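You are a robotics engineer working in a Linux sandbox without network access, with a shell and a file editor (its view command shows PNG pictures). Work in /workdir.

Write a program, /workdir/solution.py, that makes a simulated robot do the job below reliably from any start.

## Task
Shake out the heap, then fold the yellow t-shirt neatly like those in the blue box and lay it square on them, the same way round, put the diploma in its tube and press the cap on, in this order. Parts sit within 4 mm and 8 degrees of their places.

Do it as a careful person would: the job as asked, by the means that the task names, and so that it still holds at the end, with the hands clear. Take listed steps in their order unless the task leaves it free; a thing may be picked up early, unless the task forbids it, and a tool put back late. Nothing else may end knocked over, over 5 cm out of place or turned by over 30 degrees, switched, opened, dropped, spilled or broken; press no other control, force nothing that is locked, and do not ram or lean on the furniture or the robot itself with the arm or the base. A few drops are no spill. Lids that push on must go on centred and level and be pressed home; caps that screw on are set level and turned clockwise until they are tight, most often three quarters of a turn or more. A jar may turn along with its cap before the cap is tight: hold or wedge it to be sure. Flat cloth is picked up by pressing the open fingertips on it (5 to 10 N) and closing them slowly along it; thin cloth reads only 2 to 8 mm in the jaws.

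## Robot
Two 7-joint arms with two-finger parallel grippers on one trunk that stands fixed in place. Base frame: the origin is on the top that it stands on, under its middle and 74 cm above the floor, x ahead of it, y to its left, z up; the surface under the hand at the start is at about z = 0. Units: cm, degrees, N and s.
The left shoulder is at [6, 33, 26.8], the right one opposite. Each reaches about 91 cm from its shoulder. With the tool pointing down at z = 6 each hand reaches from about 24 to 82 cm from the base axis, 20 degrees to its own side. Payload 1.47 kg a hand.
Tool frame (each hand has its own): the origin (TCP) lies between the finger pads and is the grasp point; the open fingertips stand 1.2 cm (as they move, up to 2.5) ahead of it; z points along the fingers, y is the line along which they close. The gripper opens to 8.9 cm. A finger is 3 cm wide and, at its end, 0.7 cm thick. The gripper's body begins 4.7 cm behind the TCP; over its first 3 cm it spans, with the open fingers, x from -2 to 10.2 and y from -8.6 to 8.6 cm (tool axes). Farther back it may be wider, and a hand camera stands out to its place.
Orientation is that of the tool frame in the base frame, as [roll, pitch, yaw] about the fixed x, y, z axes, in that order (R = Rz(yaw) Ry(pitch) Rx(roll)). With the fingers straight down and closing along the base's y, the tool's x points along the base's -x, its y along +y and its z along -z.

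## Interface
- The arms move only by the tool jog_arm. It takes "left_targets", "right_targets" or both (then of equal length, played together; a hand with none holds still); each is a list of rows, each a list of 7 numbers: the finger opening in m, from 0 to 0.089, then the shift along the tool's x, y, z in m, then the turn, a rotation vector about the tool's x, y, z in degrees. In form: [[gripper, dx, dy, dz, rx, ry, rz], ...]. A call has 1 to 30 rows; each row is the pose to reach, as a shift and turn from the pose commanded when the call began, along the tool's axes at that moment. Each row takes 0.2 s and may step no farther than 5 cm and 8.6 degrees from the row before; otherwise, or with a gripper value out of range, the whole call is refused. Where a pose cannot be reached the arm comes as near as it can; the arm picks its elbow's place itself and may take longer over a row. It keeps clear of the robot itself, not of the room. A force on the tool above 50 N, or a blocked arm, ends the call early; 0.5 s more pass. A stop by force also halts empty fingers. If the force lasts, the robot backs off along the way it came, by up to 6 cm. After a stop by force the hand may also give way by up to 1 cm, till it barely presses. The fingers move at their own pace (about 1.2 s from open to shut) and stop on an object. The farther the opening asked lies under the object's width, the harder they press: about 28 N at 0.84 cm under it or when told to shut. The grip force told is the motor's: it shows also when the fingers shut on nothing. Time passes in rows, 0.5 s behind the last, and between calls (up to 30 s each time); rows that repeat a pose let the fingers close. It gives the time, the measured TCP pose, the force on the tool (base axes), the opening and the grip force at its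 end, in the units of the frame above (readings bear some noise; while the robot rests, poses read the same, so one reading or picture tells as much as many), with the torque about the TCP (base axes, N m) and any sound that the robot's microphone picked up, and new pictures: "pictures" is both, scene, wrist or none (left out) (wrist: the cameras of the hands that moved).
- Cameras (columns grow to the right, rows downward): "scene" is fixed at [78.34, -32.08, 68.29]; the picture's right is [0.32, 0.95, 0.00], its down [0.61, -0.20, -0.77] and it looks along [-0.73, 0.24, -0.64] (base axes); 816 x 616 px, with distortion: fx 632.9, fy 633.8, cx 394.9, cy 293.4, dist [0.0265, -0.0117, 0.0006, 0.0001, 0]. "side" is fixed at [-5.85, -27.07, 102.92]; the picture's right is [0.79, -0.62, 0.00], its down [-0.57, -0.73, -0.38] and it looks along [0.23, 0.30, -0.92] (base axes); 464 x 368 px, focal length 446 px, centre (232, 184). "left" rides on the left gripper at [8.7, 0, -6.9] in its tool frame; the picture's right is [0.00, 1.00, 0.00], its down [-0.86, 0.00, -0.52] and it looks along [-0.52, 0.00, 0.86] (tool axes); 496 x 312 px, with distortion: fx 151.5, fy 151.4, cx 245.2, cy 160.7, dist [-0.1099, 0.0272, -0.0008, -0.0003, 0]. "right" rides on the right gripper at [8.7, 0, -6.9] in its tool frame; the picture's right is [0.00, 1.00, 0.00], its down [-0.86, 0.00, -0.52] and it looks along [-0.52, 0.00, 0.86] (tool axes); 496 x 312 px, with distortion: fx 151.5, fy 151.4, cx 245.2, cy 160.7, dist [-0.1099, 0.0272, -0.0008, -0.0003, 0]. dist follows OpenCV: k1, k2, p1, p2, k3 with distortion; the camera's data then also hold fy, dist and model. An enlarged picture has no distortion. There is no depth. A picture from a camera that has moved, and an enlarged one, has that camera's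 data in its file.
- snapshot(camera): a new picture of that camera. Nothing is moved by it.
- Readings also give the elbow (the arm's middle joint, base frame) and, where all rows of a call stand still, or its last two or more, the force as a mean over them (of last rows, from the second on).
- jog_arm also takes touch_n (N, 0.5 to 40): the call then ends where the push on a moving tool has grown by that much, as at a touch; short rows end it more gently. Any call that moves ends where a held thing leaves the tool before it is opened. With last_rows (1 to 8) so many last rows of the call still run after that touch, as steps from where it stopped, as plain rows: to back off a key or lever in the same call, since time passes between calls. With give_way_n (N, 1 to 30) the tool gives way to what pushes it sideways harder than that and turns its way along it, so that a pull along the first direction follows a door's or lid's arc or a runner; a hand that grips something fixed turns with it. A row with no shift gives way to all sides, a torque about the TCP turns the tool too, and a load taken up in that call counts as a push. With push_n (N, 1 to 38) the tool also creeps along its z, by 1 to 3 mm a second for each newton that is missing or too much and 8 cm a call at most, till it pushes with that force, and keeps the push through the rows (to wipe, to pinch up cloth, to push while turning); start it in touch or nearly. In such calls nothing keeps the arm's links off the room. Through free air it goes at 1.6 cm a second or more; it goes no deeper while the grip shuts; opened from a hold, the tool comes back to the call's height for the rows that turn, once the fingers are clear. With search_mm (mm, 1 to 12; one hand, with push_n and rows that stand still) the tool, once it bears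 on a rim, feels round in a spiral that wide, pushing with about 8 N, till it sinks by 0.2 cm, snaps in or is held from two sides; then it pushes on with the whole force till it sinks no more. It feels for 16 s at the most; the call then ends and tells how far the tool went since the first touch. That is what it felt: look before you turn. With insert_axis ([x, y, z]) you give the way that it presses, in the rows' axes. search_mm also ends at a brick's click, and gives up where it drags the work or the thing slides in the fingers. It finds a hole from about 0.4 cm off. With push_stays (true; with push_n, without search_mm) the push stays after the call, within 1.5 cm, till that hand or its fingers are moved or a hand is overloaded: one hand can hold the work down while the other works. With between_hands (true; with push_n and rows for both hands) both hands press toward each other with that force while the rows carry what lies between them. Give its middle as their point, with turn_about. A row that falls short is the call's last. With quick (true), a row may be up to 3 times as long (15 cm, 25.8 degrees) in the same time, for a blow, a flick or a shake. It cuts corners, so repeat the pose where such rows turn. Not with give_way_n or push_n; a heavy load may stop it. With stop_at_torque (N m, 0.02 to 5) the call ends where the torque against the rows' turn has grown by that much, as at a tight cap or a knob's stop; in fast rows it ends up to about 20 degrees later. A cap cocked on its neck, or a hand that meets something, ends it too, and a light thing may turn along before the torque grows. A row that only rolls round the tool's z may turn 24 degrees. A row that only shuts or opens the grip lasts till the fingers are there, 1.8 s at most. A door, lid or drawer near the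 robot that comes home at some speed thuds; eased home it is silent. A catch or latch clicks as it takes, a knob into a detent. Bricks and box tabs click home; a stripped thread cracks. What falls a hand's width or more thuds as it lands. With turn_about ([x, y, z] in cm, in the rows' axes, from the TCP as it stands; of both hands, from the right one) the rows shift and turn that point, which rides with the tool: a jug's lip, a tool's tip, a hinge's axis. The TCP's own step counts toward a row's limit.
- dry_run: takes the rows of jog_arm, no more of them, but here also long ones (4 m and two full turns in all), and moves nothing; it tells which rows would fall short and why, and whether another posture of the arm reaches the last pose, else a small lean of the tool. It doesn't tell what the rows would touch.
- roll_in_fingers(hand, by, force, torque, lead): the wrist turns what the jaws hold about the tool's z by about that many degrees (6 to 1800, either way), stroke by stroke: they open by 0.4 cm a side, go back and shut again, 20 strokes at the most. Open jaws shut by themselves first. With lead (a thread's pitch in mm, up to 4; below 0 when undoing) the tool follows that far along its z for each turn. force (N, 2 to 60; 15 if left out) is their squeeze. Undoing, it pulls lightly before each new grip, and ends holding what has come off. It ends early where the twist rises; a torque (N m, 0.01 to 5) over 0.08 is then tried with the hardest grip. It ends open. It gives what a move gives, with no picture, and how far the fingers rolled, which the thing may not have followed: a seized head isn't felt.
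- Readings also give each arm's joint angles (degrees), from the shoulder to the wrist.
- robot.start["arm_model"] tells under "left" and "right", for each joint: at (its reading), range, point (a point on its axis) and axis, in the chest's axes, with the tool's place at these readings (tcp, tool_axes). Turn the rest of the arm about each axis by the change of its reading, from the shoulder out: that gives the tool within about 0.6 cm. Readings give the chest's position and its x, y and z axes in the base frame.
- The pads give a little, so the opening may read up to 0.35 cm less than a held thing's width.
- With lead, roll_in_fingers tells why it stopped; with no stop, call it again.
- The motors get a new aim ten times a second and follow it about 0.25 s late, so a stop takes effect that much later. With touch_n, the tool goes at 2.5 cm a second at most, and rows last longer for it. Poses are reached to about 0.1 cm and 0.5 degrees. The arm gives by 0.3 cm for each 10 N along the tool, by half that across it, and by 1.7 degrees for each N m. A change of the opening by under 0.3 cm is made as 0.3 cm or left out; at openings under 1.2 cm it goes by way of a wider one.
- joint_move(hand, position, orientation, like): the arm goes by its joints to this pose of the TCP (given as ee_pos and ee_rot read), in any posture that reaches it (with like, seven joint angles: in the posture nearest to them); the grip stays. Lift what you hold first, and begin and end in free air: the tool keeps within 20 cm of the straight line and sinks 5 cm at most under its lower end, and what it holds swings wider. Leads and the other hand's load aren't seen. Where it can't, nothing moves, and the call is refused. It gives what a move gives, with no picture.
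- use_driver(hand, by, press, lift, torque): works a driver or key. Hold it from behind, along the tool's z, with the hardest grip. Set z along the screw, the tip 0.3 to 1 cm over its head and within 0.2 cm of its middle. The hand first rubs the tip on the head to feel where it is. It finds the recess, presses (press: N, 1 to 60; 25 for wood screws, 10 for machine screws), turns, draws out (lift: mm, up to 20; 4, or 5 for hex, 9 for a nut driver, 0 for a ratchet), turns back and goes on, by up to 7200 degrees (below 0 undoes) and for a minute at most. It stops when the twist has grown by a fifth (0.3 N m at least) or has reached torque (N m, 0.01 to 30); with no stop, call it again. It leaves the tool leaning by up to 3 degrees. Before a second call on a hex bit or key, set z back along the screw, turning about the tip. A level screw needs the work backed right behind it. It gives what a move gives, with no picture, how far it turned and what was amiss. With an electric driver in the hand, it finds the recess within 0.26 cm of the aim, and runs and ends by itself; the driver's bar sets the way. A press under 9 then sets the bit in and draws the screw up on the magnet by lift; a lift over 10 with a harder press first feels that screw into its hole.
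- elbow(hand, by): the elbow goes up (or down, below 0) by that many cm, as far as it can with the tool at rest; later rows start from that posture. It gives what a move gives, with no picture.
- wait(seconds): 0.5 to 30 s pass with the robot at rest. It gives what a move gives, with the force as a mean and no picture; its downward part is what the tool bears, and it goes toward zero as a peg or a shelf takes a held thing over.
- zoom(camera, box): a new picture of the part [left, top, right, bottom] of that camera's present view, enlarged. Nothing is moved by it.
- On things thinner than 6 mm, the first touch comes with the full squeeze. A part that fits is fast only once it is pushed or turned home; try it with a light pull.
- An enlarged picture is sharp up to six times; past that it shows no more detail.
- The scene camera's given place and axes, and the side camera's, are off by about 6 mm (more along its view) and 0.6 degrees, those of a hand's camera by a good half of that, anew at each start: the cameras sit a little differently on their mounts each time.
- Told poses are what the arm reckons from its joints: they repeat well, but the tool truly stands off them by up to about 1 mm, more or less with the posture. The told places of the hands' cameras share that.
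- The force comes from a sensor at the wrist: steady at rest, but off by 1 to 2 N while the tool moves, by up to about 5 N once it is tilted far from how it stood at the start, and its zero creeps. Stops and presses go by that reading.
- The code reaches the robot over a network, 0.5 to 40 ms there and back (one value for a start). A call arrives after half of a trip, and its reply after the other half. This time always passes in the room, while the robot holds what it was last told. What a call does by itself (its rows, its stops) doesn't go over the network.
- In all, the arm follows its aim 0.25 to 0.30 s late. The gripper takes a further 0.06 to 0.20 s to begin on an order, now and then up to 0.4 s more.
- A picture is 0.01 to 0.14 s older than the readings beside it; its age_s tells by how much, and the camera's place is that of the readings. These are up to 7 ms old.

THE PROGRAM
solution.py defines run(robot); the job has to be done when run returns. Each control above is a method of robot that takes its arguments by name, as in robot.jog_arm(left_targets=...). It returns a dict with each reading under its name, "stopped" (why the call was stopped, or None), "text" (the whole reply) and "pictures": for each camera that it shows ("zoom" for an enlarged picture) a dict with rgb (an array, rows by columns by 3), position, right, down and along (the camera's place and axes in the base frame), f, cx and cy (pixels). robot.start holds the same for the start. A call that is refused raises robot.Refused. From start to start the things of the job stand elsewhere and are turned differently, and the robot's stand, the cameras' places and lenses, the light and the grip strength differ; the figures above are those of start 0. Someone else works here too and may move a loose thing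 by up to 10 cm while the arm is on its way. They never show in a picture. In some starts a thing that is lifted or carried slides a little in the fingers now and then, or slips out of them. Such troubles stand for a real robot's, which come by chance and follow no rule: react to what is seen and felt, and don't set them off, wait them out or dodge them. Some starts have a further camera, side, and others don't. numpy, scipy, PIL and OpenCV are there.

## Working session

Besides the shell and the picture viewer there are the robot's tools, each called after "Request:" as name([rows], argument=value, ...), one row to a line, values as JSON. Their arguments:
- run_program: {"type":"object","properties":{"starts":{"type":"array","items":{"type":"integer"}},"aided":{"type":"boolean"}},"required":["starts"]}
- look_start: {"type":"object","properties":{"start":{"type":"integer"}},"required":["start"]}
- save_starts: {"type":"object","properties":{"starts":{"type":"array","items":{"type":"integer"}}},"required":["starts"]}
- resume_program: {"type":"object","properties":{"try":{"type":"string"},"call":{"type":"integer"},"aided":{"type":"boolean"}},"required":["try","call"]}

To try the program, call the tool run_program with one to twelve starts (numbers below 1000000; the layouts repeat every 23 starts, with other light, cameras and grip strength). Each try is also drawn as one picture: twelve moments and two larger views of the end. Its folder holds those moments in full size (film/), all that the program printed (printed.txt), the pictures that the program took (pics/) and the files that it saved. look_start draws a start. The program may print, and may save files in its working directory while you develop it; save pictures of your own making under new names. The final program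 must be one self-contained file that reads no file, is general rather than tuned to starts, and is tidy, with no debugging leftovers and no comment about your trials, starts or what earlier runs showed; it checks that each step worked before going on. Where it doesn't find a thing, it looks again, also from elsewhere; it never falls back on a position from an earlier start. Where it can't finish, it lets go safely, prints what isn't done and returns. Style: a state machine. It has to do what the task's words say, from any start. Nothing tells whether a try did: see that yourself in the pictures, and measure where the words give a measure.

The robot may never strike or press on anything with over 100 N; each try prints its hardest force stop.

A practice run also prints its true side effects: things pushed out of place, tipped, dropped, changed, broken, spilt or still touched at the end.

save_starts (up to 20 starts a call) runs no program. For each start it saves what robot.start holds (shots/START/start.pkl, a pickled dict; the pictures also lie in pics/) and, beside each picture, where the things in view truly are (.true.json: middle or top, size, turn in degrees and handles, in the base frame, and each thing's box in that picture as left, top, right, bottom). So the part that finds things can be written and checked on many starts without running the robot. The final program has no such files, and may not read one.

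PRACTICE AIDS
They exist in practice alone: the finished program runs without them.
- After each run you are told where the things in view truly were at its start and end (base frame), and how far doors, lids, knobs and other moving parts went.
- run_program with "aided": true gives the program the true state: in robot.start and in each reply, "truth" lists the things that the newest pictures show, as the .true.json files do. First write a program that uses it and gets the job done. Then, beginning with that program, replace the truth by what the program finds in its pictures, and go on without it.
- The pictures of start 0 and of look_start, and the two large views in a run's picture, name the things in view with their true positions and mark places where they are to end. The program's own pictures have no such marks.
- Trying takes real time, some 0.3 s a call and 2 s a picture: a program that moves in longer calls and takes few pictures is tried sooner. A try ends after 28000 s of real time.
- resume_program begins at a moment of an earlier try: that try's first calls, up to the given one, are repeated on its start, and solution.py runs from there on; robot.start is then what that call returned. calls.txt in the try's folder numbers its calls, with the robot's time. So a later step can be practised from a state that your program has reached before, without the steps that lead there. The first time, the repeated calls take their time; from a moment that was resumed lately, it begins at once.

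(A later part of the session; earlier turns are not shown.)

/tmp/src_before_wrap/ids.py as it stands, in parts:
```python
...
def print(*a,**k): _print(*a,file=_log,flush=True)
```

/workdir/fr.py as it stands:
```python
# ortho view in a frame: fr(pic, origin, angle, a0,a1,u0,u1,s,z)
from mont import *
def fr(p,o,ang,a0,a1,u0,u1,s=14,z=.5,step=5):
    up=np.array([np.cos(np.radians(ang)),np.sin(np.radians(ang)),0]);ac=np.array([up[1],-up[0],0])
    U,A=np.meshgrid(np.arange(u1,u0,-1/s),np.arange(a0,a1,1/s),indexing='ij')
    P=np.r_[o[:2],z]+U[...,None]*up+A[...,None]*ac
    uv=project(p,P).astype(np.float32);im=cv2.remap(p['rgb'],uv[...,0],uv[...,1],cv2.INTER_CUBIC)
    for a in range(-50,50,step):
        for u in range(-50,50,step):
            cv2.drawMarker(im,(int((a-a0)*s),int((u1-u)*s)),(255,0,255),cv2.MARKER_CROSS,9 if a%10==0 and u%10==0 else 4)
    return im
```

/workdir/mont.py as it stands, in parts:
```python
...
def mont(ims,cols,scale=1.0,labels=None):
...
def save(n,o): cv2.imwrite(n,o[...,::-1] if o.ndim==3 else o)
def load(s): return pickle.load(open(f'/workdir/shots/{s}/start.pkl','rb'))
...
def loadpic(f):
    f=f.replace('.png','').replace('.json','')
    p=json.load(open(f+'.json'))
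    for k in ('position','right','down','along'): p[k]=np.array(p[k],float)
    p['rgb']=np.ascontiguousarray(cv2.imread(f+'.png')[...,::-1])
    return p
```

```bash
cd /workdir && python ov.py 026; cat ov.py | head -60; ls runs/026_start86/pics | tail -n +1 | tr '\n' ' '; grep -n "left the tool" -B12 -A12 runs/026_start86/calls.txt | cut -c1-220
```

```text
026_start81    L  1.6  1.8  1.5 R  0.1  1.9  0.8 ends  1.7  2.3 ang  2.7 dsize  1.6  3.4 out 1.5 collar -2.2 star -3.3  1.1
026_start82    L  0.2  0.0  0.0 R  0.8  0.1 -0.4 ends  0.2  0.7 ang -1.5 dsize -0.3  0.6 out 0.7 collar -0.6 star -0.4 -0.6
026_start83    L  1.6  1.0  0.3 R  0.3  0.0 -0.1 ends -0.3  1.2 ang  2.4 dsize  0.3  0.6 out 0.7 collar  1.2 star  0.2 -1.3
026_start84    L  1.0  0.8 -0.0 R  0.6  0.5 -0.1 ends  0.8  1.0 ang  0.8 dsize  0.3  1.4 out 0.8 collar -0.7 star -0.6 -0.7
026_start85    L  0.4  0.5  0.4 R  0.7  0.6  0.4 ends  0.1  1.5 ang -1.7 dsize  0.5  1.2 out 0.4 collar  0.2 star  0.5 -1.5
026_start86    L  0.3  0.5  0.0 R  1.0  1.0 -0.1 ends  1.4  1.3 ang -4.9 dsize  0.2  1.5 out 0.7 collar  0.2 star  0.3  0.3
026_start87    L  0.3  0.3 -0.4 R  0.7  0.3  0.1 ends  0.1  1.5 ang -0.9 dsize -0.2  1.2 out 0.7 collar  0.5 star  1.4 -1.1
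026_start88    L  0.8  0.6 -0.0 R  0.4  0.5 -0.1 ends  1.0  1.1 ang -0.0 dsize  0.0  1.5 out 0.7 collar  0.3 star -0.2 -0.2
026_start89    L  0.6  1.0  0.7 R  0.9  0.6 -0.2 ends -0.1  0.8 ang -2.0 dsize  0.7  0.5 out 0.6 collar -0.1 star -0.0 -1.0
026_start90    L  0.4  0.4 -0.2 R  1.6  0.9 -0.4 ends  2.3  0.4 ang -3.8 dsize  0.2  1.7 out 0.8 collar -0.9 star -1.0  0.3
026_start91    L  0.6  0.6  0.7 R  0.0  0.1 -0.4 ends  0.6  1.1 ang -0.7 dsize  0.0  1.4 out 0.4 collar -0.7 star -0.8 -0.2
026_start92    L  1.0  0.5 -0.0 R  1.3  1.5  0.5 ends  1.1  0.7 ang  1.9 dsize  1.0  1.4 out 0.8 collar -1.1 star -0.7 -0.1
median [0.6, 0.5, 0.0, 0.7, 0.6, -0.1, 0.7, 1.1, -0.8, 0.2, 1.4, 0.7, -0.4, -0.3, -0.4]
# ov.py runs... : outline of the finished pile against the pile before, from the run's pictures alone
import sys,glob,json,re,os
from mont import *
from fr import fr
G={};exec(''.join(open(f'src/{n}.py').read() for n in('a_motion','c_see','c_shirt')),G);globals().update({k:G[k] for k in('Chart','Garment','Frame','table_colour','at','azimuth','wrap')})
def top(p,white,z):
    c=Chart(p,white,at(p['position'],z),28,8)
    for m in c.cloth():
        g=Garment(c,m);ar=c.morph(m,cv2.MORPH_DILATE,3)&~m
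        if g.star is not None and c.blue[ar].mean()>.3: return g
def measure(d):
    Z=[(f,json.load(open(f[:-4]+'.json'))['position']) for f in sorted(glob.glob(d+'/pics/*_zoom.png'))]
    white=table_colour(loadpic(Z[0][0]));z=[f for f,p in Z if p[0]<-8]
    if len(z)<2: return
    a=top(loadpic(z[0]),white,4.6);p=loadpic(z[-1]);b=top(p,white,5.6)
    if b is None: return
    P,S=a.box(azimuth(a.cells.mean(0)-a.star));F,S2=b.box(P.angle)
    x,y=P.local(b.edge);rows=[(np.abs(y-u)<3.4) for u in(7,0,-7)]
    X,Y=F.local(b.edge)
    return dict(P=P,p=p,left=[-x[r].min()-S[0]/2 for r in rows],right=[x[r].max()-S[0]/2 for r in rows],ends=[y.max()-S[1]/2,-y.min()-S[1]/2],ang=wrap(F.angle-P.angle),size=S2-S,
      out=max(np.abs(X).max()-S2[0]/2,np.abs(Y).max()-S2[1]/2),collar=F.local(b.collar(F.angle))[0],star=np.subtract(P.local(b.star),P.local(a.star)))
if __name__=='__main__':
  A=[];ims=[];lab=[]
  for run in sys.argv[1:]:
    for d in sorted(glob.glob(f'runs/{run}_start*'),key=lambda d:int(d.split('start')[1])):
        m=measure(d);lab.append(d.split('start')[1])
        if not m: print(d[5:],'-');ims.append(np.zeros((300,300,3),np.uint8));continue
        v=np.r_[m['left'],m['right'],m['ends'],m['ang'],m['size'],m['out'],m['collar'],m['star']];A.append(v)
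        print('%-14s L %4.1f %4.1f %4.1f R %4.1f %4.1f %4.1f ends %4.1f %4.1f ang %4.1f dsize %4.1f %4.1f out %3.1f collar %4.1f star %4.1f %4.1f'%(d[5:],*v))
        ims.append(cv2.resize(fr(m['p'],m['P'].origin,m['P'].angle,-16,16,-16,16,14,5.6),(300,300),interpolation=cv2.INTER_AREA))
  print('median',np.median(A,0).round(1).tolist());save('v/a.png',mont(ims,6,1,lab))
000_left.json 000_left.png 000_right.json 000_right.png 000_scene.json 000_scene.png 000_side.json 000_side.png 005_right.json 005_right.png 006_zoom.json 006_zoom.png 009_right.json 009_right.png 010_zoom.json 010_zoom.png 012_right.json 012_right.png 013_zoom.json 013_zoom.png 021_scene.json 021_scene.png 030_right.json 030_right.png 031_zoom.json 031_zoom.png 050_right.json 050_right.png 051_zoom.json 051_zoom.png 066_right.json 066_right.png 067_zoom.json 067_zoom.png 085_right.json 085_right.png 086_zoom.json 086_zoom.png 099_right.json 099_right.png 100_zoom.json 100_zoom.png 116_right.json 116_right.png 117_zoom.json 117_zoom.png 127_right.json 127_right.png 128_zoom.json 128_zoom.png 138_right.json 138_right.png 139_zoom.json 139_zoom.png 141_right.json 141_right.png 142_zoom.json 142_zoom.png 145_right.json 145_right.png 146_zoom.json 146_zoom.png 158_right.json 158_right.png 159_zoom.json 159_zoom.png 161_right.json 161_right.png 162_zoom.json 162_zoom.png 167_right.json 167_right.png 168_zoom.json 168_zoom.png 170_right.json 170_right.png 171_zoom.json 171_zoom.png 174_right.json 174_right.png 175_zoom.json 175_zoom.png 187_right.json 187_right.png 188_zoom.json 188_zoom.png 191_right.json 191_right.png 192_zoom.json 192_zoom.png 194_right.json 194_right.png 195_zoom.json 195_zoom.png 199_right.json 199_right.png 200_zoom.json 200_zoom.png 212_right.json 212_right.png 213_zoom.json 213_zoom.png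 222_right.json 222_right.png 223_zoom.json 223_zoom.png 226_right.json 226_right.png 227_zoom.json 227_zoom.png 230_right.json 230_right.png 231_zoom.json 231_zoom.png 234_right.json 234_right.png 235_zoom.json 235_zoom.png 239_right.json 239_right.png 240_zoom.json 240_zoom.png 243_right.json 243_right.png 244_zoom.json 244_zoom.png 247_right.json 247_right.png 248_zoom.json 248_zoom.png 251_right.json 251_right.png 252_zoom.json 252_zoom.png 255_right.json 255_right.png 256_zoom.json 256_zoom.png 264_right.json 264_right.png 265_zoom.json 265_zoom.png 273_right.json 273_right.png 274_zoom.json 274_zoom.png 277_right.json 277_right.png 278_zoom.json 278_zoom.png 282_right.json 282_right.png 283_zoom.json 283_zoom.png 286_right.json 286_right.png 287_zoom.json 287_zoom.png 290_right.json 290_right.png 291_zoom.json 291_zoom.png 294_right.json 294_right.png 295_zoom.json 295_zoom.png 298_right.json 298_right.png 299_zoom.json 299_zoom.png 302_right.json 302_right.png 303_zoom.json 303_zoom.png 307_right.json 307_right.png 308_zoom.json 308_zoom.png 315_right.json 315_right.png 316_zoom.json 316_zoom.png 324_right.json 324_right.png 325_zoom.json 325_zoom.png 328_right.json 328_right.png 329_zoom.json 329_zoom.png 333_right.json 333_right.png 334_zoom.json 334_zoom.png 337_right.json 337_right.png 338_zoom.json 338_zoom.png 341_right.json 341_right.png 342_zoom.json 342_zoom.png 345_right.json 345_right.png 346_zoom.json 346_zoom.png 349_right.json 349_right.png 350_zoom.json 350_zoom.png 353_right.json 353_right.png 354_zoom.json 354_zoom.png 358_right.json 358_right.png 359_zoom.json 359_zoom.png 366_right.json 366_right.png 367_zoom.json 367_zoom.png 375_right.json 375_right.png 376_zoom.json 376_zoom.png 379_right.json 379_right.png 380_zoom.json 380_zoom.png 383_right.json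 383_right.png 384_zoom.json 384_zoom.png 388_right.json 388_right.png 389_zoom.json 389_zoom.png 392_right.json 392_right.png 393_zoom.json 393_zoom.png 396_right.json 396_right.png 397_zoom.json 397_zoom.png 400_right.json 400_right.png 401_zoom.json 401_zoom.png 404_right.json 404_right.png 405_zoom.json 405_zoom.png 408_right.json 408_right.png 409_zoom.json 409_zoom.png 417_right.json 417_right.png 418_zoom.json 418_zoom.png 426_right.json 426_right.png 427_zoom.json 427_zoom.png 430_right.json 430_right.png 431_zoom.json 431_zoom.png 434_right.json 434_right.png 435_zoom.json 435_zoom.png 438_right.json 438_right.png 439_zoom.json 439_zoom.png 442_right.json 442_right.png 443_zoom.json 443_zoom.png 447_right.json 447_right.png 448_zoom.json 448_zoom.png 451_right.json 451_right.png 452_zoom.json 452_zoom.png 455_right.json 455_right.png 456_zoom.json 456_zoom.png 459_right.json 459_right.png 460_zoom.json 460_zoom.png 467_right.json 467_right.png 468_zoom.json 468_zoom.png 
```

View /workdir/runs/026_start86/film.png

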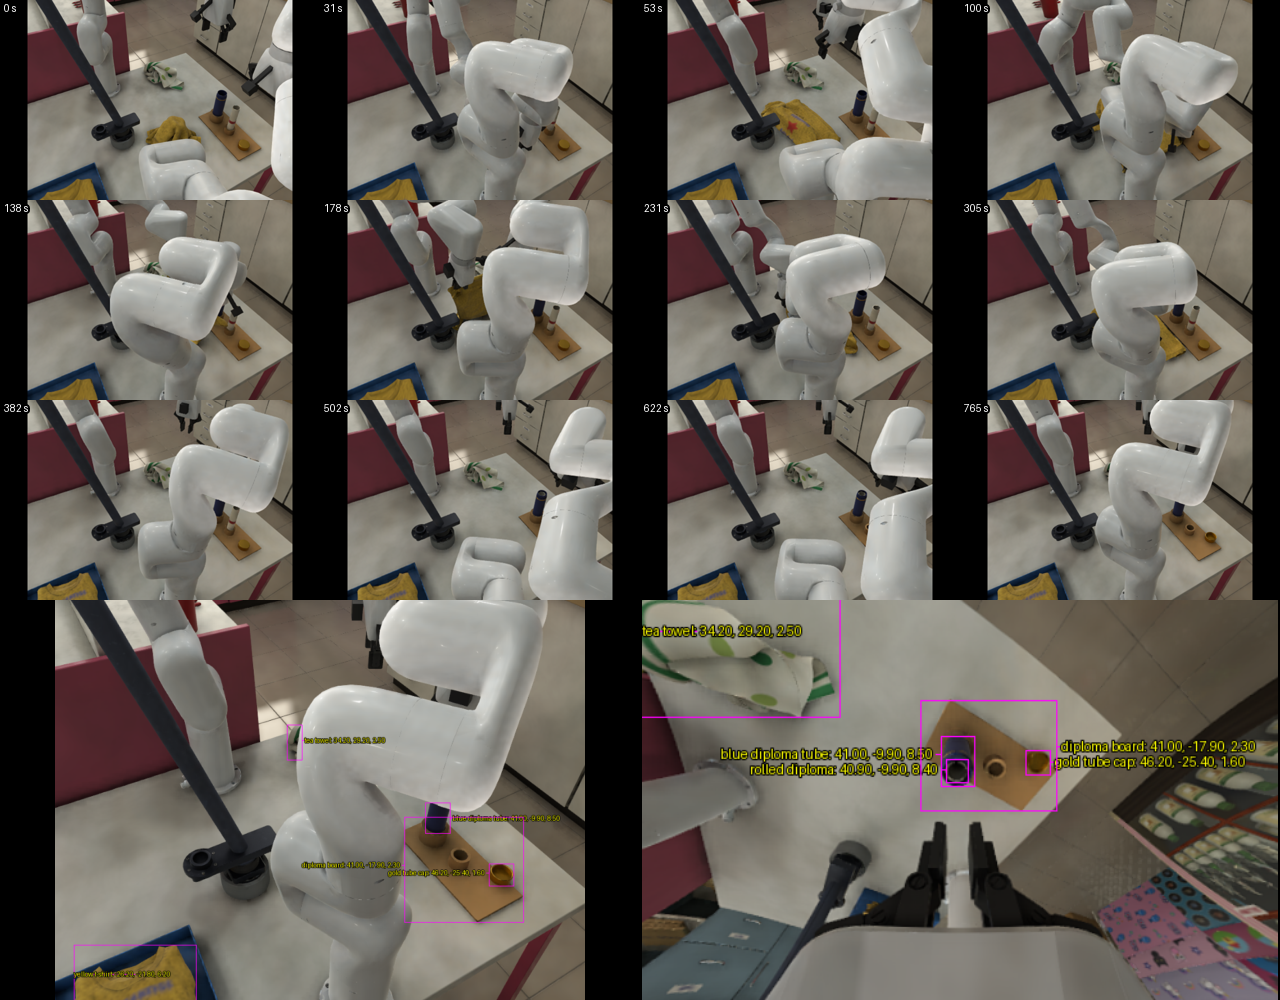

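```bash
cd /workdir && cp v/a.png v/piles.png; sed -n 178,215p runs/026_start86/calls.txt | cut -c1-200; python - <<'EOF'
from mont import *
d='runs/026_start86/pics/'
ims=[cv2.cvtColor(cv2.imread(d+f'{n}_zoom.png'),cv2.COLOR_BGR2RGB) for n in (195,200,213,223,227,231,235,240)]
print([i.shape for i in ims])
save('v/b.png',mont([cv2.resize(i,(400,252)) for i in ims],4,1,list(map(str,(195,200,213,223,227,231,235,240)))))
EOF
grep -l "turn_cap" src/* log.txt 2>/dev/null; grep -h "left the tool" runs/*/printed.txt | sort | uniq -c; grep -l "left the tool" runs/*/printed.txt
```

```text
178 443.6 s snapshot
179 443.6 s zoom
180 444.6 s wait
181 446.5 s joint_move
182 448.2 s joint_move
183 449.8 s jog_arm
184 453.7 s jog_arm
185 454.8 s jog_arm
186 456.7 s jog_arm
187 456.7 s snapshot
188 456.7 s zoom
189 461.3 s jog_arm
190 462.3 s jog_arm
191 462.3 s snapshot
192 462.3 s zoom
193 467.0 s jog_arm
194 468.4 s jog_arm
195 468.4 s snapshot
196 468.4 s zoom
197 469.7 s elbow
198 471.6 s jog_arm
199 471.7 s snapshot
200 471.7 s zoom
201 476.3 s jog_arm
202 477.2 s jog_arm
203 477.3 s snapshot
204 477.3 s zoom
205 482.0 s jog_arm
206 483.3 s jog_arm
207 483.4 s snapshot
208 483.4 s zoom
209 484.7 s elbow
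210 486.5 s jog_arm
211 486.5 s snapshot
212 486.5 s zoom
213 491.1 s jog_arm
214 492.1 s jog_arm
215 492.1 s snapshot
[(312, 496, 3), (312, 496, 3), (312, 496, 3), (312, 496, 3), (312, 496, 3), (312, 496, 3), (312, 496, 3), (312, 496, 3)]
src/old_job10.py
src/x_drop.py
      1 Trouble('stopped in row 3 (right hand): the held thing left the tool; the commanded pose is now the measured one')
      1 put_cap_on: stopped in row 13 (right hand): the held thing left the tool; the commanded pose is now the measured one
runs/013_start6/printed.txt
runs/026_start86/printed.txt
```

View /workdir/v/piles.png

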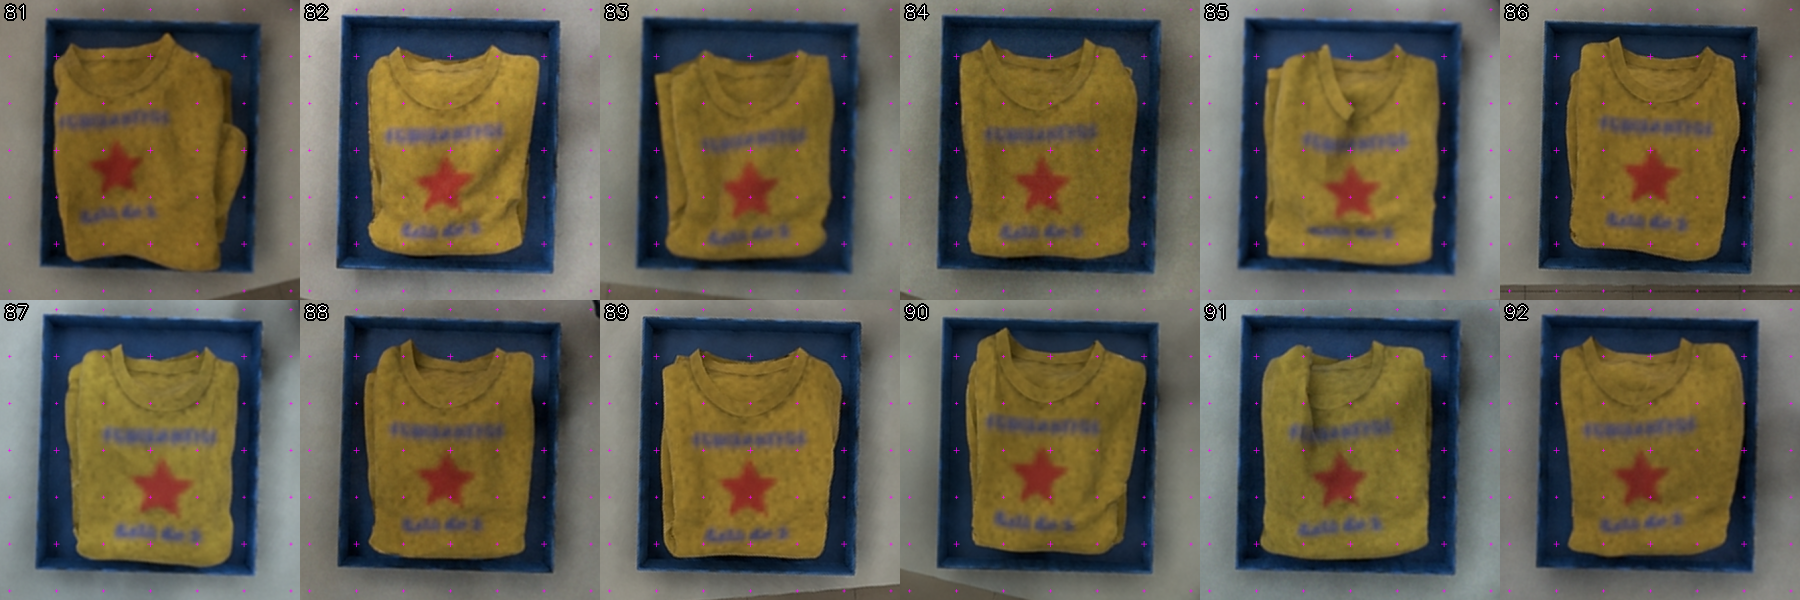

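View /workdir/v/b.png

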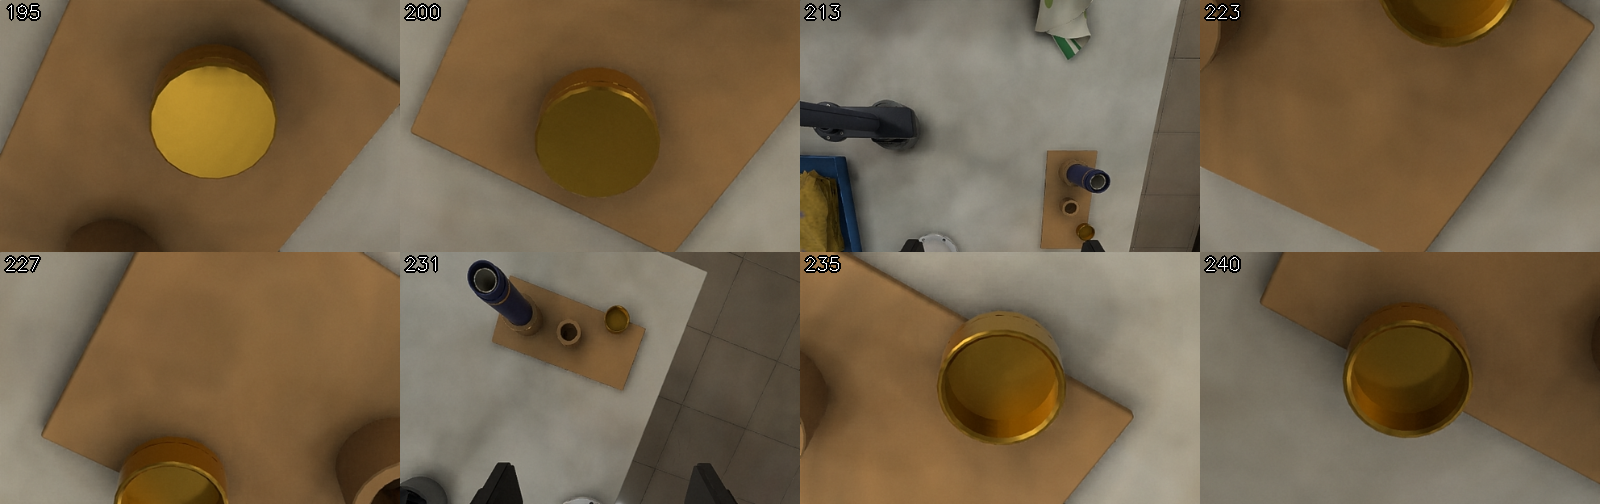

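```bash
cd /workdir && grep -n "turn_cap\|def cap_\|def find_lying\|on_its\|def tipping" src/old_job10.py; awk '/def turn_cap/,/def press_cap/' src/old_job10.py; echo ------; cat src/x_drop.py; echo -----; cat mk.sh ft.sh; ls src; tail -20 log.txt; for d in runs/02[0-4]*; do echo $d; grep -v "^$" $d/printed.txt | tail -n 12 | cut -c1-170; done 2>/dev/null | grep -i -B3 -A6 "cap" | tail -70
```

```text
259:    def tipping_holds(self, ends):
291:    def cap_height(self):
533:    def turn_cap(self):
549:        return self.turn_cap
576:            return self.press_cap if height > CAP_RISE else self.turn_cap
609:    "turn_cap": (9, "turn_cap", None),
    def turn_cap(self):
        """Looks for a cap that is not on the tube, and gives it a quarter turn if it lies on its side or its back."""
        cap = self.find_fallen(find_loose_cap)
        if cap is None:
            raise Trouble("the cap is not in sight")
        self.found[CAP] = at(cap.origin, CAP.top)
        on_side = cap.origin[2] > CAP.top
        if not on_side and not self.cap_is_open():
            return self.put_cap_on
        ways = [self.mouth_toward + wrap(2 * (cap.angle - self.mouth_toward)) / 2 + off for off in (0, 180, 90, -90)[:4 - 2 * on_side]]
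        self.take(CAP, self.tipping_holds([Frame(cap.origin + 0.7 * heading(way), way) for way in ways]), at(MIDDLE, 20), 0.3)
        self.mouth_toward = self.hands.pose("right")[3]
        self.hover(at(MIDDLE, 4))
        self.hover(at(MIDDLE, 1.2), pace=0.5, touch_n=3)
        self.hands.grip(["right"], 6.5)
        self.hover(at(MIDDLE, 12))
        return self.turn_cap

    def put_cap_on(self):
        """Sets the cap on the tube's neck, feeling for it if it lands on the rim, and presses it home."""
        tube, cap = self.found[TUBE], self.locate(CAP)
        self.take(CAP, [(Goal(self.low(cap, 0.4), play=90), {"steady": True})], tube + 3 * UP, TUBE.top + 3)
        self.hover(tube + 1.5 * UP)
        self.hover(tube - 2 * UP, pace=0.3, touch_n=3)
        on_rim = self.hands.tip("right")[2] > TUBE.top - 0.25
        snapped = self.press(26, **{"search_mm": 8} if on_rim else {})
        print("   snapped", snapped, on_rim)  # DEV
        self.hands.grip(["right"], 6.5)
        self.hover(self.hands.tip("right") + 6 * UP)
        return self.check_cap if snapped else self.press_cap

    def press_cap(self):
------
def _drop(s,thing,spot,to,share):
    s.mind_things(thing)
    above = {"right": Goal(spot + 4 * UP, thing.width + 1.8, play=90, give=0)}
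    top=at(spot,to[2]);end=spot+(top-spot)*share if share<1 else top+(to-top)*(share-1)
    legs = [{"right": Goal(place, opening, steady=True)} for place, opening in [(spot, None), (at(spot,end[2]), thing.width - thing.squeeze), (end, None)]]
    way = s.hands.plan([*route, *legs] for route in s.hands.routes_to(above, 4))
    s.hands.move(*way[:-2]);s.hands.grip(["right"], thing.width - thing.squeeze, after=2)
    s.hands.move(*way[-2:], pace=2.5);s.hands.grip(["right"], thing.width+.5)
    raise Trouble('FORCED drop')
_T={}
def _truth(s,name):
    for cam in('right','scene'):
        for t in s.robot.snapshot(camera=cam).get('truth',[]):
            if name in t['name']: print('   truth',t['name'],t['centre'],t['yaw'],t['tilt']);return t
_ins,_put,_ff=Job.insert_diploma,Job.put_cap_on,Job.find_fallen
def insert_diploma(s):
    _T.setdefault('t',s.hands.last['clock']);n=s.visits['insert_diploma']
    if n==1: _drop(s,DIPLOMA,s.locate(DIPLOMA)-2.4*UP,s.found[TUBE]+14.9*UP,[1.2,1.4,.8,1,1.15,1.3,1.45,1.6,1.75,1.35,1.08,1.5][_K[0]])
    if n>2: s.found[DIPLOMA]=at(s.found[DIPLOMA],SOCKET_TOP);return s.put_cap_on
    return _ins(s)
def put_cap_on(s):
    _T.setdefault('c',s.hands.last['clock'])
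    if s.visits['put_cap_on']>1: _truth(s,'cap');raise RuntimeError('end')
    if _K[0]%3==0: return s.turn_cap
    _drop(s,CAP,at(s.locate(CAP),1.0),s.found[TUBE]+3*UP,[0,.5,.7,0,1.1,1.25,0,.4,1.5,0,1,.85][_K[0]])
def find_fallen(s,finder):
    f=_ff(s,finder);print('   fallen',f and np.round([*f.origin,f.angle],1).tolist());t=_truth(s,'cap' if finder is find_loose_cap else 'rolled')
    if not f and finder is find_loose_cap: raise RuntimeError('end')
    if not f and not(t and t['tilt']<20): raise Trouble('FORCED no diploma')
    return f
def cap_is_open(s):
    try: s.locate(CAP)
    except Trouble as e: print('   ',e)
    t=_truth(s,'cap')
    return bool(t and t['tilt']>120) or (_K[0]%3==0 and s.visits['turn_cap'] in(1,3))
Job.insert_diploma,Job.put_cap_on,Job.find_fallen,Job.cap_is_open=insert_diploma,put_cap_on,find_fallen,cap_is_open
_keep0=_keep
def _keep(job,name):
    _keep0(job,name);c=job.hands.last['clock']
    if c>_T.get('t',1e9)+330 or c>_T.get('c',1e9)+170 or time.time()-_T0>3700: raise RuntimeError('DEV end')
ORDER[:]=[20,21,22,23,25,26,32,33,35,37,38,39]
-----
cat src/a_motion.py src/b_hands.py $(ls src/c_*.py 2>/dev/null) src/ids.py src/dev.py $(for f in "$@"; do echo src/$f.py; done) > solution.py; date
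sh mk.sh d_job dev2 >/dev/null
export OMP_NUM_THREADS=1 OPENBLAS_NUM_THREADS=1
python fake2.py $1 $2 > /tmp/o1.txt & python fake2.py $1 $3 > /tmp/o2.txt; wait
cat /tmp/o1.txt /tmp/o2.txt > /tmp/o.txt
python - <<'F'
import re
for part in open('/tmp/o.txt').read().split('--- ')[1:]:
    L=part.split('\n');out=[]
    for l in L:
        m=re.search(r'<(\d+) ([-\d.]+)>',l);w=[x for x in re.findall(r'!!(\w+=[-\d.]+)',l) if float(x.split('=')[1])<1.0]
        if (m and (int(m[1]) or float(m[2])<1.7)) or w: out.append(f"{l.split('.')[0][1:]}:{l.split()[1]}{m[0] if m else ''}{','.join(w)}")
        if l.startswith('EXC'): out.append(l[:150])
    print(L[0],re.findall(r'\n\[(\S+)\]',part)[-1],'el',part.count('ELBOW'),*out)
F
a_motion.py
b_hands.py
c_see.py
c_shirt.py
d_job.py
dev.py
dev2.py
e1.py
e2.py
e3.py
e4.py
e5.py
e6.py
e7.py
e8.py
final_025.txt
final_026.txt
head.txt
ids.py
kin0.py
lib0.py
lib1.py
nocloth.py
old_job1.py
old_job10.py
old_job2.py
old_job3.py
old_job4.py
old_job5.py
old_job6.py
old_job7.py
old_job8.py
old_job9.py
old_see10.txt
old_see9.txt
old_shirt.py
old_shirt10.txt
old_shirt8.txt
x2.py
x_drop.py
x_rig.py
```

```bash
cd /workdir && cat seq.py | head -30; cat fr.py; cat mont.py
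```

```text
# seq.py run W start:first-last ...
import sys,glob
from mont import *
ims=[];lab=[];W=int(sys.argv[2])
for a in sys.argv[3:]:
    k,r=a.split(':')
    for part in r.split(','):
        lo,hi=(part.split('-')*2)[:2] if '-' not in part else part.split('-')
        for i in range(int(lo),int(hi)+1):
            im=cv2.imread(f'runs/{sys.argv[1]}_start{k}/dbg_{i:02d}.png')
            if im is not None: ims.append(cv2.resize(im[...,::-1],(W,W),interpolation=cv2.INTER_AREA));lab.append(f'{k} {i}')
save('v/a.png',mont(ims,1800//W,1,lab))
# ortho view in a frame: fr(pic, origin, angle, a0,a1,u0,u1,s,z)
from mont import *
def fr(p,o,ang,a0,a1,u0,u1,s=14,z=.5,step=5):
    up=np.array([np.cos(np.radians(ang)),np.sin(np.radians(ang)),0]);ac=np.array([up[1],-up[0],0])
    U,A=np.meshgrid(np.arange(u1,u0,-1/s),np.arange(a0,a1,1/s),indexing='ij')
    P=np.r_[o[:2],z]+U[...,None]*up+A[...,None]*ac
    uv=project(p,P).astype(np.float32);im=cv2.remap(p['rgb'],uv[...,0],uv[...,1],cv2.INTER_CUBIC)
    for a in range(-50,50,step):
        for u in range(-50,50,step):
            cv2.drawMarker(im,(int((a-a0)*s),int((u1-u)*s)),(255,0,255),cv2.MARKER_CROSS,9 if a%10==0 and u%10==0 else 4)
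    return im
import sys,pickle,numpy as np,cv2
def mont(ims,cols,scale=1.0,labels=None):
    ims=[cv2.resize(i,None,fx=scale,fy=scale,interpolation=cv2.INTER_AREA if scale<1 else cv2.INTER_CUBIC) for i in ims]
    h=max(i.shape[0] for i in ims);w=max(i.shape[1] for i in ims)
    rows=(len(ims)+cols-1)//cols
    o=np.zeros((rows*h,cols*w,3),np.uint8)
    for k,i in enumerate(ims):
        if i.ndim==2: i=np.dstack([i]*3)
        i=i.copy()
        if labels: 
            cv2.putText(i,str(labels[k]),(4,18),0,0.6,(0,0,0),3);cv2.putText(i,str(labels[k]),(4,18),0,0.6,(255,255,255),1)
        o[k//cols*h:k//cols*h+i.shape[0],k%cols*w:k%cols*w+i.shape[1]]=i
    return o
def save(n,o): cv2.imwrite(n,o[...,::-1] if o.ndim==3 else o)
def load(s): return pickle.load(open(f'/workdir/shots/{s}/start.pkl','rb'))
def project(p,P):
    P=np.asarray(P,float)-p['position']
    x=P@p['right'];y=P@p['down'];z=P@p['along']
    z=np.where(z<1e-3,1e-3,z)
    x=x/z;y=y/z
    if p.get('dist') is not None:
        k1,k2,p1,p2,k3=p['dist'];r=x*x+y*y
        g=1+k1*r+k2*r*r+k3*r**3
        x,y=x*g+2*p1*x*y+p2*(r+2*x*x),y*g+p1*(r+2*y*y)+2*p2*x*y
    return np.stack([x*p['f']+p['cx'],y*p.get('fy',p['f'])+p['cy']],-1)
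def ortho(p,x0=-55,x1=60,y0=-50,y1=55,s=8,z=0,grid=True):
    xs=np.arange(x1,x0,-1/s);ys=np.arange(y1,y0,-1/s)
    X,Y=np.meshgrid(xs,ys,indexing='ij')
    uv=project(p,np.stack([X,Y,X*0+z],-1)).astype(np.float32)
    o=cv2.remap(p['rgb'],uv[...,0],uv[...,1],cv2.INTER_CUBIC)
    if grid:
        for x in range(-100,100,10):
            for y in range(-100,100,10):
                c=(int((y1-y)*s),int((x1-x)*s))
                cv2.drawMarker(o,c,(255,0,255),cv2.MARKER_CROSS,7)
            cv2.putText(o,str(x),(2,int((x1-x)*s)+4),0,0.4,(255,0,255),1)
            cv2.putText(o,str(x),(int((y1-x)*s)-8,12),0,0.4,(255,0,255),1)
    return o
import json
def loadpic(f):
    f=f.replace('.png','').replace('.json','')
    p=json.load(open(f+'.json'))
    for k in ('position','right','down','along'): p[k]=np.array(p[k],float)
    p['rgb']=np.ascontiguousarray(cv2.imread(f+'.png')[...,::-1])
    return p
```

```bash
cd /workdir && ls runs | sed 's/_start.*//' | uniq -c | tail -8; for d in runs/024*; do echo $d; grep -i "cap\|fallen\|EXC\|Error" $d/printed.txt | cut -c1-150 | tail -n 14; done 2>/dev/null | head -150; grep -n "def find_loose_cap" -A28 src/old_see10.txt; grep -n "def find_fallen" -A12 src/old_job10.py; cat src/dev2.py | head -60
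```

```text
     12 019
     12 020
     12 021
     12 022
     12 023
     12 024
     12 025
     12 026
runs/024_start20
RuntimeError('DEV end')
runs/024_start21
RuntimeError('DEV end')
runs/024_start22
RuntimeError('end')
runs/024_start23
RuntimeError('DEV end')
runs/024_start25
RuntimeError('end')
runs/024_start26
RuntimeError('end')
runs/024_start32
RuntimeError('DEV end')
runs/024_start33
RuntimeError('DEV end')
runs/024_start35
RuntimeError('end')
runs/024_start37
RuntimeError('end')
runs/024_start38
RuntimeError('DEV end')
runs/024_start39
RuntimeError('end')
158:def find_loose_cap(chart):
159-    """A frame at the cap however it lies, pointing along its narrowest way, or None."""
160-    for mask in chart.blobs(ndimage.binary_fill_holes(chart.morph(chart.yellow, cv2.MORPH_OPEN, 0.6)), 4):
161-        if chart.area(mask) < 27 and chart.area(chart.yellow & chart.near(chart.grid[mask].mean(0), 7)) < 32:
162-            middle, (first, second), angle = cv2.minAreaRect(chart.outline(mask)[:, :2].astype(np.float32))
163-            on_side = min(first, second) < 0.75 * max(first, second)
164-            return Frame(at(middle, CAP.width if on_side else CAP.top), angle + 90 * (first > second))
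165-    return None
96:    def find_fallen(self, finder):
97-        """The frame that a finder gives for a thing lying near the tube, seen from straight above it, or None."""
98-        def seen_from(place, reach):
99-            return finder(Chart(self.look(at(place, 42), reach, (20, 60, -20)), self.white, at(place, 1.5), reach, 8))
100-
101-        rough = next(filter(None, (seen_from(self.found[TUBE][:2] + shift, 24) for shift in [(0, -10), (-18, -8), (0, 14)])), None)
102-        return rough and seen_from(rough.origin, 10)
103-
104-    def locate(self, thing):
105-        """The centre of a thing's top, from close views with the camera on opposite sides."""
106-        for _ in range(3):
107-            above, now = at(self.found[thing], max(thing.top + 5, 10)), self.hands.pose("right")[3]
108-            sides = sorted(range(-150, 180, 45), key=lambda side: abs(wrap(side - now)))
VAR={'slip':[0]}
ORDER=[]
_K=[0]
def V(n): return VAR[n][_K[0]%len(VAR[n])]
_N=[0]
def _show(s):
    g=s.shirt;c=g.chart;k=1.5;o=np.ascontiguousarray(cv2.resize(np.clip(c.rgb*170,0,255).astype(np.uint8)*c.seen[...,None],None,fx=k,fy=k))
    px=lambda P:np.round(c.index(P)[...,::-1]*k).astype(np.int32)
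    f,L=g.spine(s.site.angle)
    if f:
        for a in(-SIDE_FOLD,0,SIDE_FOLD): cv2.polylines(o,[px(f(np.array([a,a]),np.array([0,-L])))],False,(0,0,255),1)
        print('   SHOW',np.round([*s.site.local(f.origin),f.angle,L,*f.local(g.star)],1).tolist(),*['%.1f/%.1f'%tuple(g.sides(f,-d)) for d in(7,14,21,28,L-5)])
    o=np.ascontiguousarray(o[::-1,::-1,::-1]);_N[0]+=1
    m=int(7*c.scale*k);cv2.imwrite(f'dbg_{_N[0]:02d}.png',o[m:-m,m:-m])
Job.show=_show
def _spy(s):
    s.robot.snapshot(camera='scene');s.robot.snapshot(camera='right')
Job.spy=_spy
_S={'state':None,'n':None,'done':False}
LIMIT=300
def _keep(job,name):
    print('STATE',name);_S.update(state=name,n=None)
    if name in('shake_out','spread') and job.hands.last['clock']>LIMIT: raise RuntimeError('DEV time limit')
_pinch=Job.pinch
def pinch(s,*a,**k):
    r=_pinch(s,*a,**k);_S['n']=0;return r
Job.pinch=pinch
_play=Hands.play
def play(s,tracks,**o):
    try: r=_play(s,tracks,**o)
    except Trouble: s.robot.snapshot(camera='scene');raise
    v=V('slip')
    if v and not _S['done'] and _S['state']==v[0] and _S['n'] is not None and any(map(len,tracks.values())):
        if _S['n']==v[2]:
            _S['done']=True;s.grip([v[1]],4.0);s.grip([v[1]],0,after=1);raise Trouble('FORCED slip')
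        _S['n']+=1
    return r
Hands.play=play
_run=run
def run(robot):
    k=which(robot);_K[0]=ORDER.index(k) if k in ORDER else 0
    print('VAR',k,{n:V(n) for n in VAR})
    try: _run(robot)
    except Exception as e:
        print('EXC',repr(e),[(x.name,x.lineno) for x in traceback.extract_tb(e.__traceback__)][2:]);_print(repr(e)[:150])
```

```bash
cd /workdir && cat > zs.py <<'EOF'
# zs.py run start... : the shirt on the table in each look of a run
import sys,glob,json
from mont import *
from fr import fr
ims=[];lab=[]
for k in sys.argv[2:]:
    d=f'runs/{sys.argv[1]}_start{k}'
    Z=[(f,json.load(open(f[:-4]+'.json'))['position']) for f in sorted(glob.glob(d+'/pics/*_zoom.png'))]
    z=[]
    for f,p in Z[2:]:
        if p[0]<-8: break
        z.append(f)
    for f in z[-3:]:
        ims.append(fr(loadpic(f),np.array([22,0,0.]),90,-22,22,-26,26,10,.6));lab.append(k+' '+f[-12:-9])
save('v/a.png',mont(ims,3 if len(ims)<6 else 6,1 if len(ims)<6 else .7,lab))
EOF
python zs.py 026 81; python big.py 2>&1 | head -3; head -5 big.py
```

```text
Traceback (most recent call last):
  File "/workdir/big.py", line 11, in <module>
    save('v/a.png',mont(ims,4,1,lab))
import sys
from ov import *
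ims=[];lab=[]
for k in sys.argv[2:]:
    m=measure(f'runs/{sys.argv[1]}_start{k}');c=Chart(m['p'],np.ones(3)*170,at(m['P'].origin,5.6),18,20)
```

View /workdir/v/a.png

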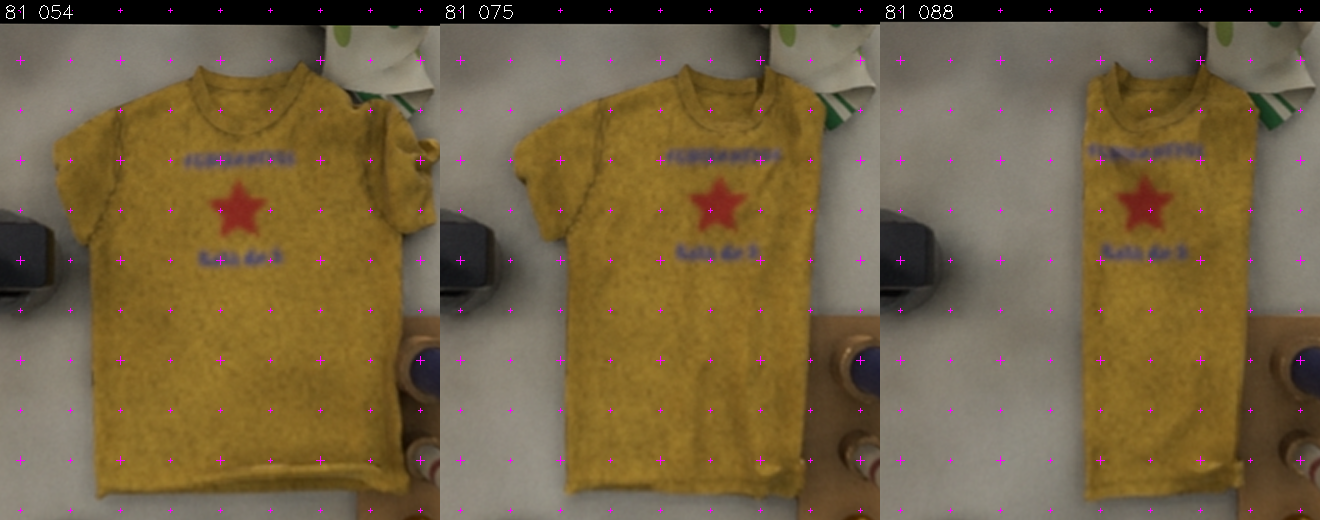

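```bash
cd /workdir && ls runs/024_start22; for d in runs/024*; do echo "== $d"; awk '/STATE put_cap_on/{p=1} p' $d/log.txt | grep -i "truth\|fallen\|EXC\|STATE" | cut -c1-130 | awk '!s[$0]++' | head -n 14; done 2>/dev/null
```

```text
calls.txt
dbg_01.png
dbg_02.png
dbg_03.png
dbg_04.png
dbg_05.png
film
film.png
log.txt
pics
printed.txt
solution.py
== runs/024_start20
STATE put_cap_on
STATE turn_cap
   fallen [41.1, -26.6, 2.5, 90.0]
   truth gold tube cap [41.0, -26.9, 1.6] 0.0 0
   fallen [27.6, -0.2, 4.4, 180.0]
   truth gold tube cap [27.4, -0.3, 2.1] -90.0 90
   fallen [26.3, 0.2, 2.5, 135.0]
   truth gold tube cap [26.2, 0.0, 1.0] -165.0 180
EXC turn_cap: no clear way for the arms
   fallen [26.3, 0.2, 2.5, 45.0]
EXC RuntimeError('DEV end') [('_keep', 1708)]
== runs/024_start21
== runs/024_start22
STATE put_cap_on
EXC put_cap_on: FORCED drop
STATE check_cap
STATE turn_cap
   fallen [41.2, -27.0, 2.5, 180.0]
   truth gold tube cap [41.1, -27.0, 1.6] 5.0 0
EXC RuntimeError('end') [('put_cap_on', 1691)]
== runs/024_start23
STATE put_cap_on
STATE turn_cap
   fallen [40.9, -26.7, 2.5, 90.0]
   truth gold tube cap [41.0, -26.9, 1.6] 0.0 0
   fallen [26.6, -0.5, 4.4, 90.0]
   truth gold tube cap [27.0, -0.6, 2.2] 0.0 86
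   fallen [25.3, 0.3, 2.5, 180.0]
   truth gold tube cap [25.6, 0.0, 1.0] 82.0 180
EXC RuntimeError('DEV end') [('_keep', 1708)]
== runs/024_start25
STATE put_cap_on
EXC put_cap_on: FORCED drop
STATE check_cap
STATE turn_cap
   fallen [40.9, -24.7, 2.5, 45.0]
   truth gold tube cap [41.1, -25.2, 1.6] 1.0 0
EXC RuntimeError('end') [('put_cap_on', 1691)]
== runs/024_start26
STATE put_cap_on
EXC put_cap_on: FORCED drop
STATE check_cap
STATE turn_cap
   fallen [40.8, -22.6, 2.5, 135.0]
   truth gold tube cap [40.9, -22.8, 1.6] 4.0 0
EXC RuntimeError('end') [('put_cap_on', 1691)]
== runs/024_start32
STATE put_cap_on
STATE turn_cap
   fallen [41.4, -26.8, 2.5, 90.0]
   truth gold tube cap [41.0, -26.9, 1.6] 0.0 0
   fallen [27.3, -0.6, 4.4, 90.0]
   truth gold tube cap [27.0, -0.5, 2.2] 0.0 86
   fallen [26.6, 0.1, 2.5, 135.0]
   truth gold tube cap [26.3, 0.0, 1.0] 90.0 180
   fallen [28.0, -0.2, 4.4, 135.0]
   truth gold tube cap [27.6, -0.4, 2.2] -141.0 97
EXC turn_cap: no clear way for the arms
EXC RuntimeError('DEV end') [('_keep', 1708)]
== runs/024_start33
== runs/024_start35
STATE put_cap_on
EXC put_cap_on: stopped in row 7 (right hand): the force on the tool passed its limit at 50 N (the readings are from after the sto
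STATE check_cap
STATE turn_cap
   fallen [42.1, -23.2, 2.5, 90.0]
   truth gold tube cap [42.2, -23.3, 1.6] -4.0 0
EXC RuntimeError('end') [('put_cap_on', 1691)]
== runs/024_start37
STATE put_cap_on
STATE turn_cap
   fallen [40.9, -26.6, 2.5, 26.6]
   truth gold tube cap [41.0, -26.9, 1.6] 0.0 0
   fallen [27.2, 0.0, 4.4, 116.6]
   truth gold tube cap [27.3, -0.3, 2.2] 27.0 90
   fallen [27.8, 0.7, 2.5, 26.6]
   truth gold tube cap [28.0, 0.4, 1.0] 90.0 0
   fallen [27.1, 0.6, 4.4, 26.6]
   truth gold tube cap [27.3, 0.2, 2.2] 117.0 90
   fallen [26.7, 1.2, 2.5, 90.0]
   truth gold tube cap [26.9, 0.8, 1.0] -176.0 0
EXC RuntimeError('end') [('put_cap_on', 1691)]
== runs/024_start38
STATE put_cap_on
EXC put_cap_on: FORCED drop
STATE check_cap
EXC RuntimeError('DEV end') [('_keep', 1708)]
== runs/024_start39
STATE put_cap_on
EXC put_cap_on: FORCED drop
STATE check_cap
STATE press_cap
STATE turn_cap
   fallen [41.3, -27.0, 2.5, 90.0]
   truth gold tube cap [41.2, -26.7, 1.6] -2.0 0
EXC RuntimeError('end') [('put_cap_on', 1691)]
```

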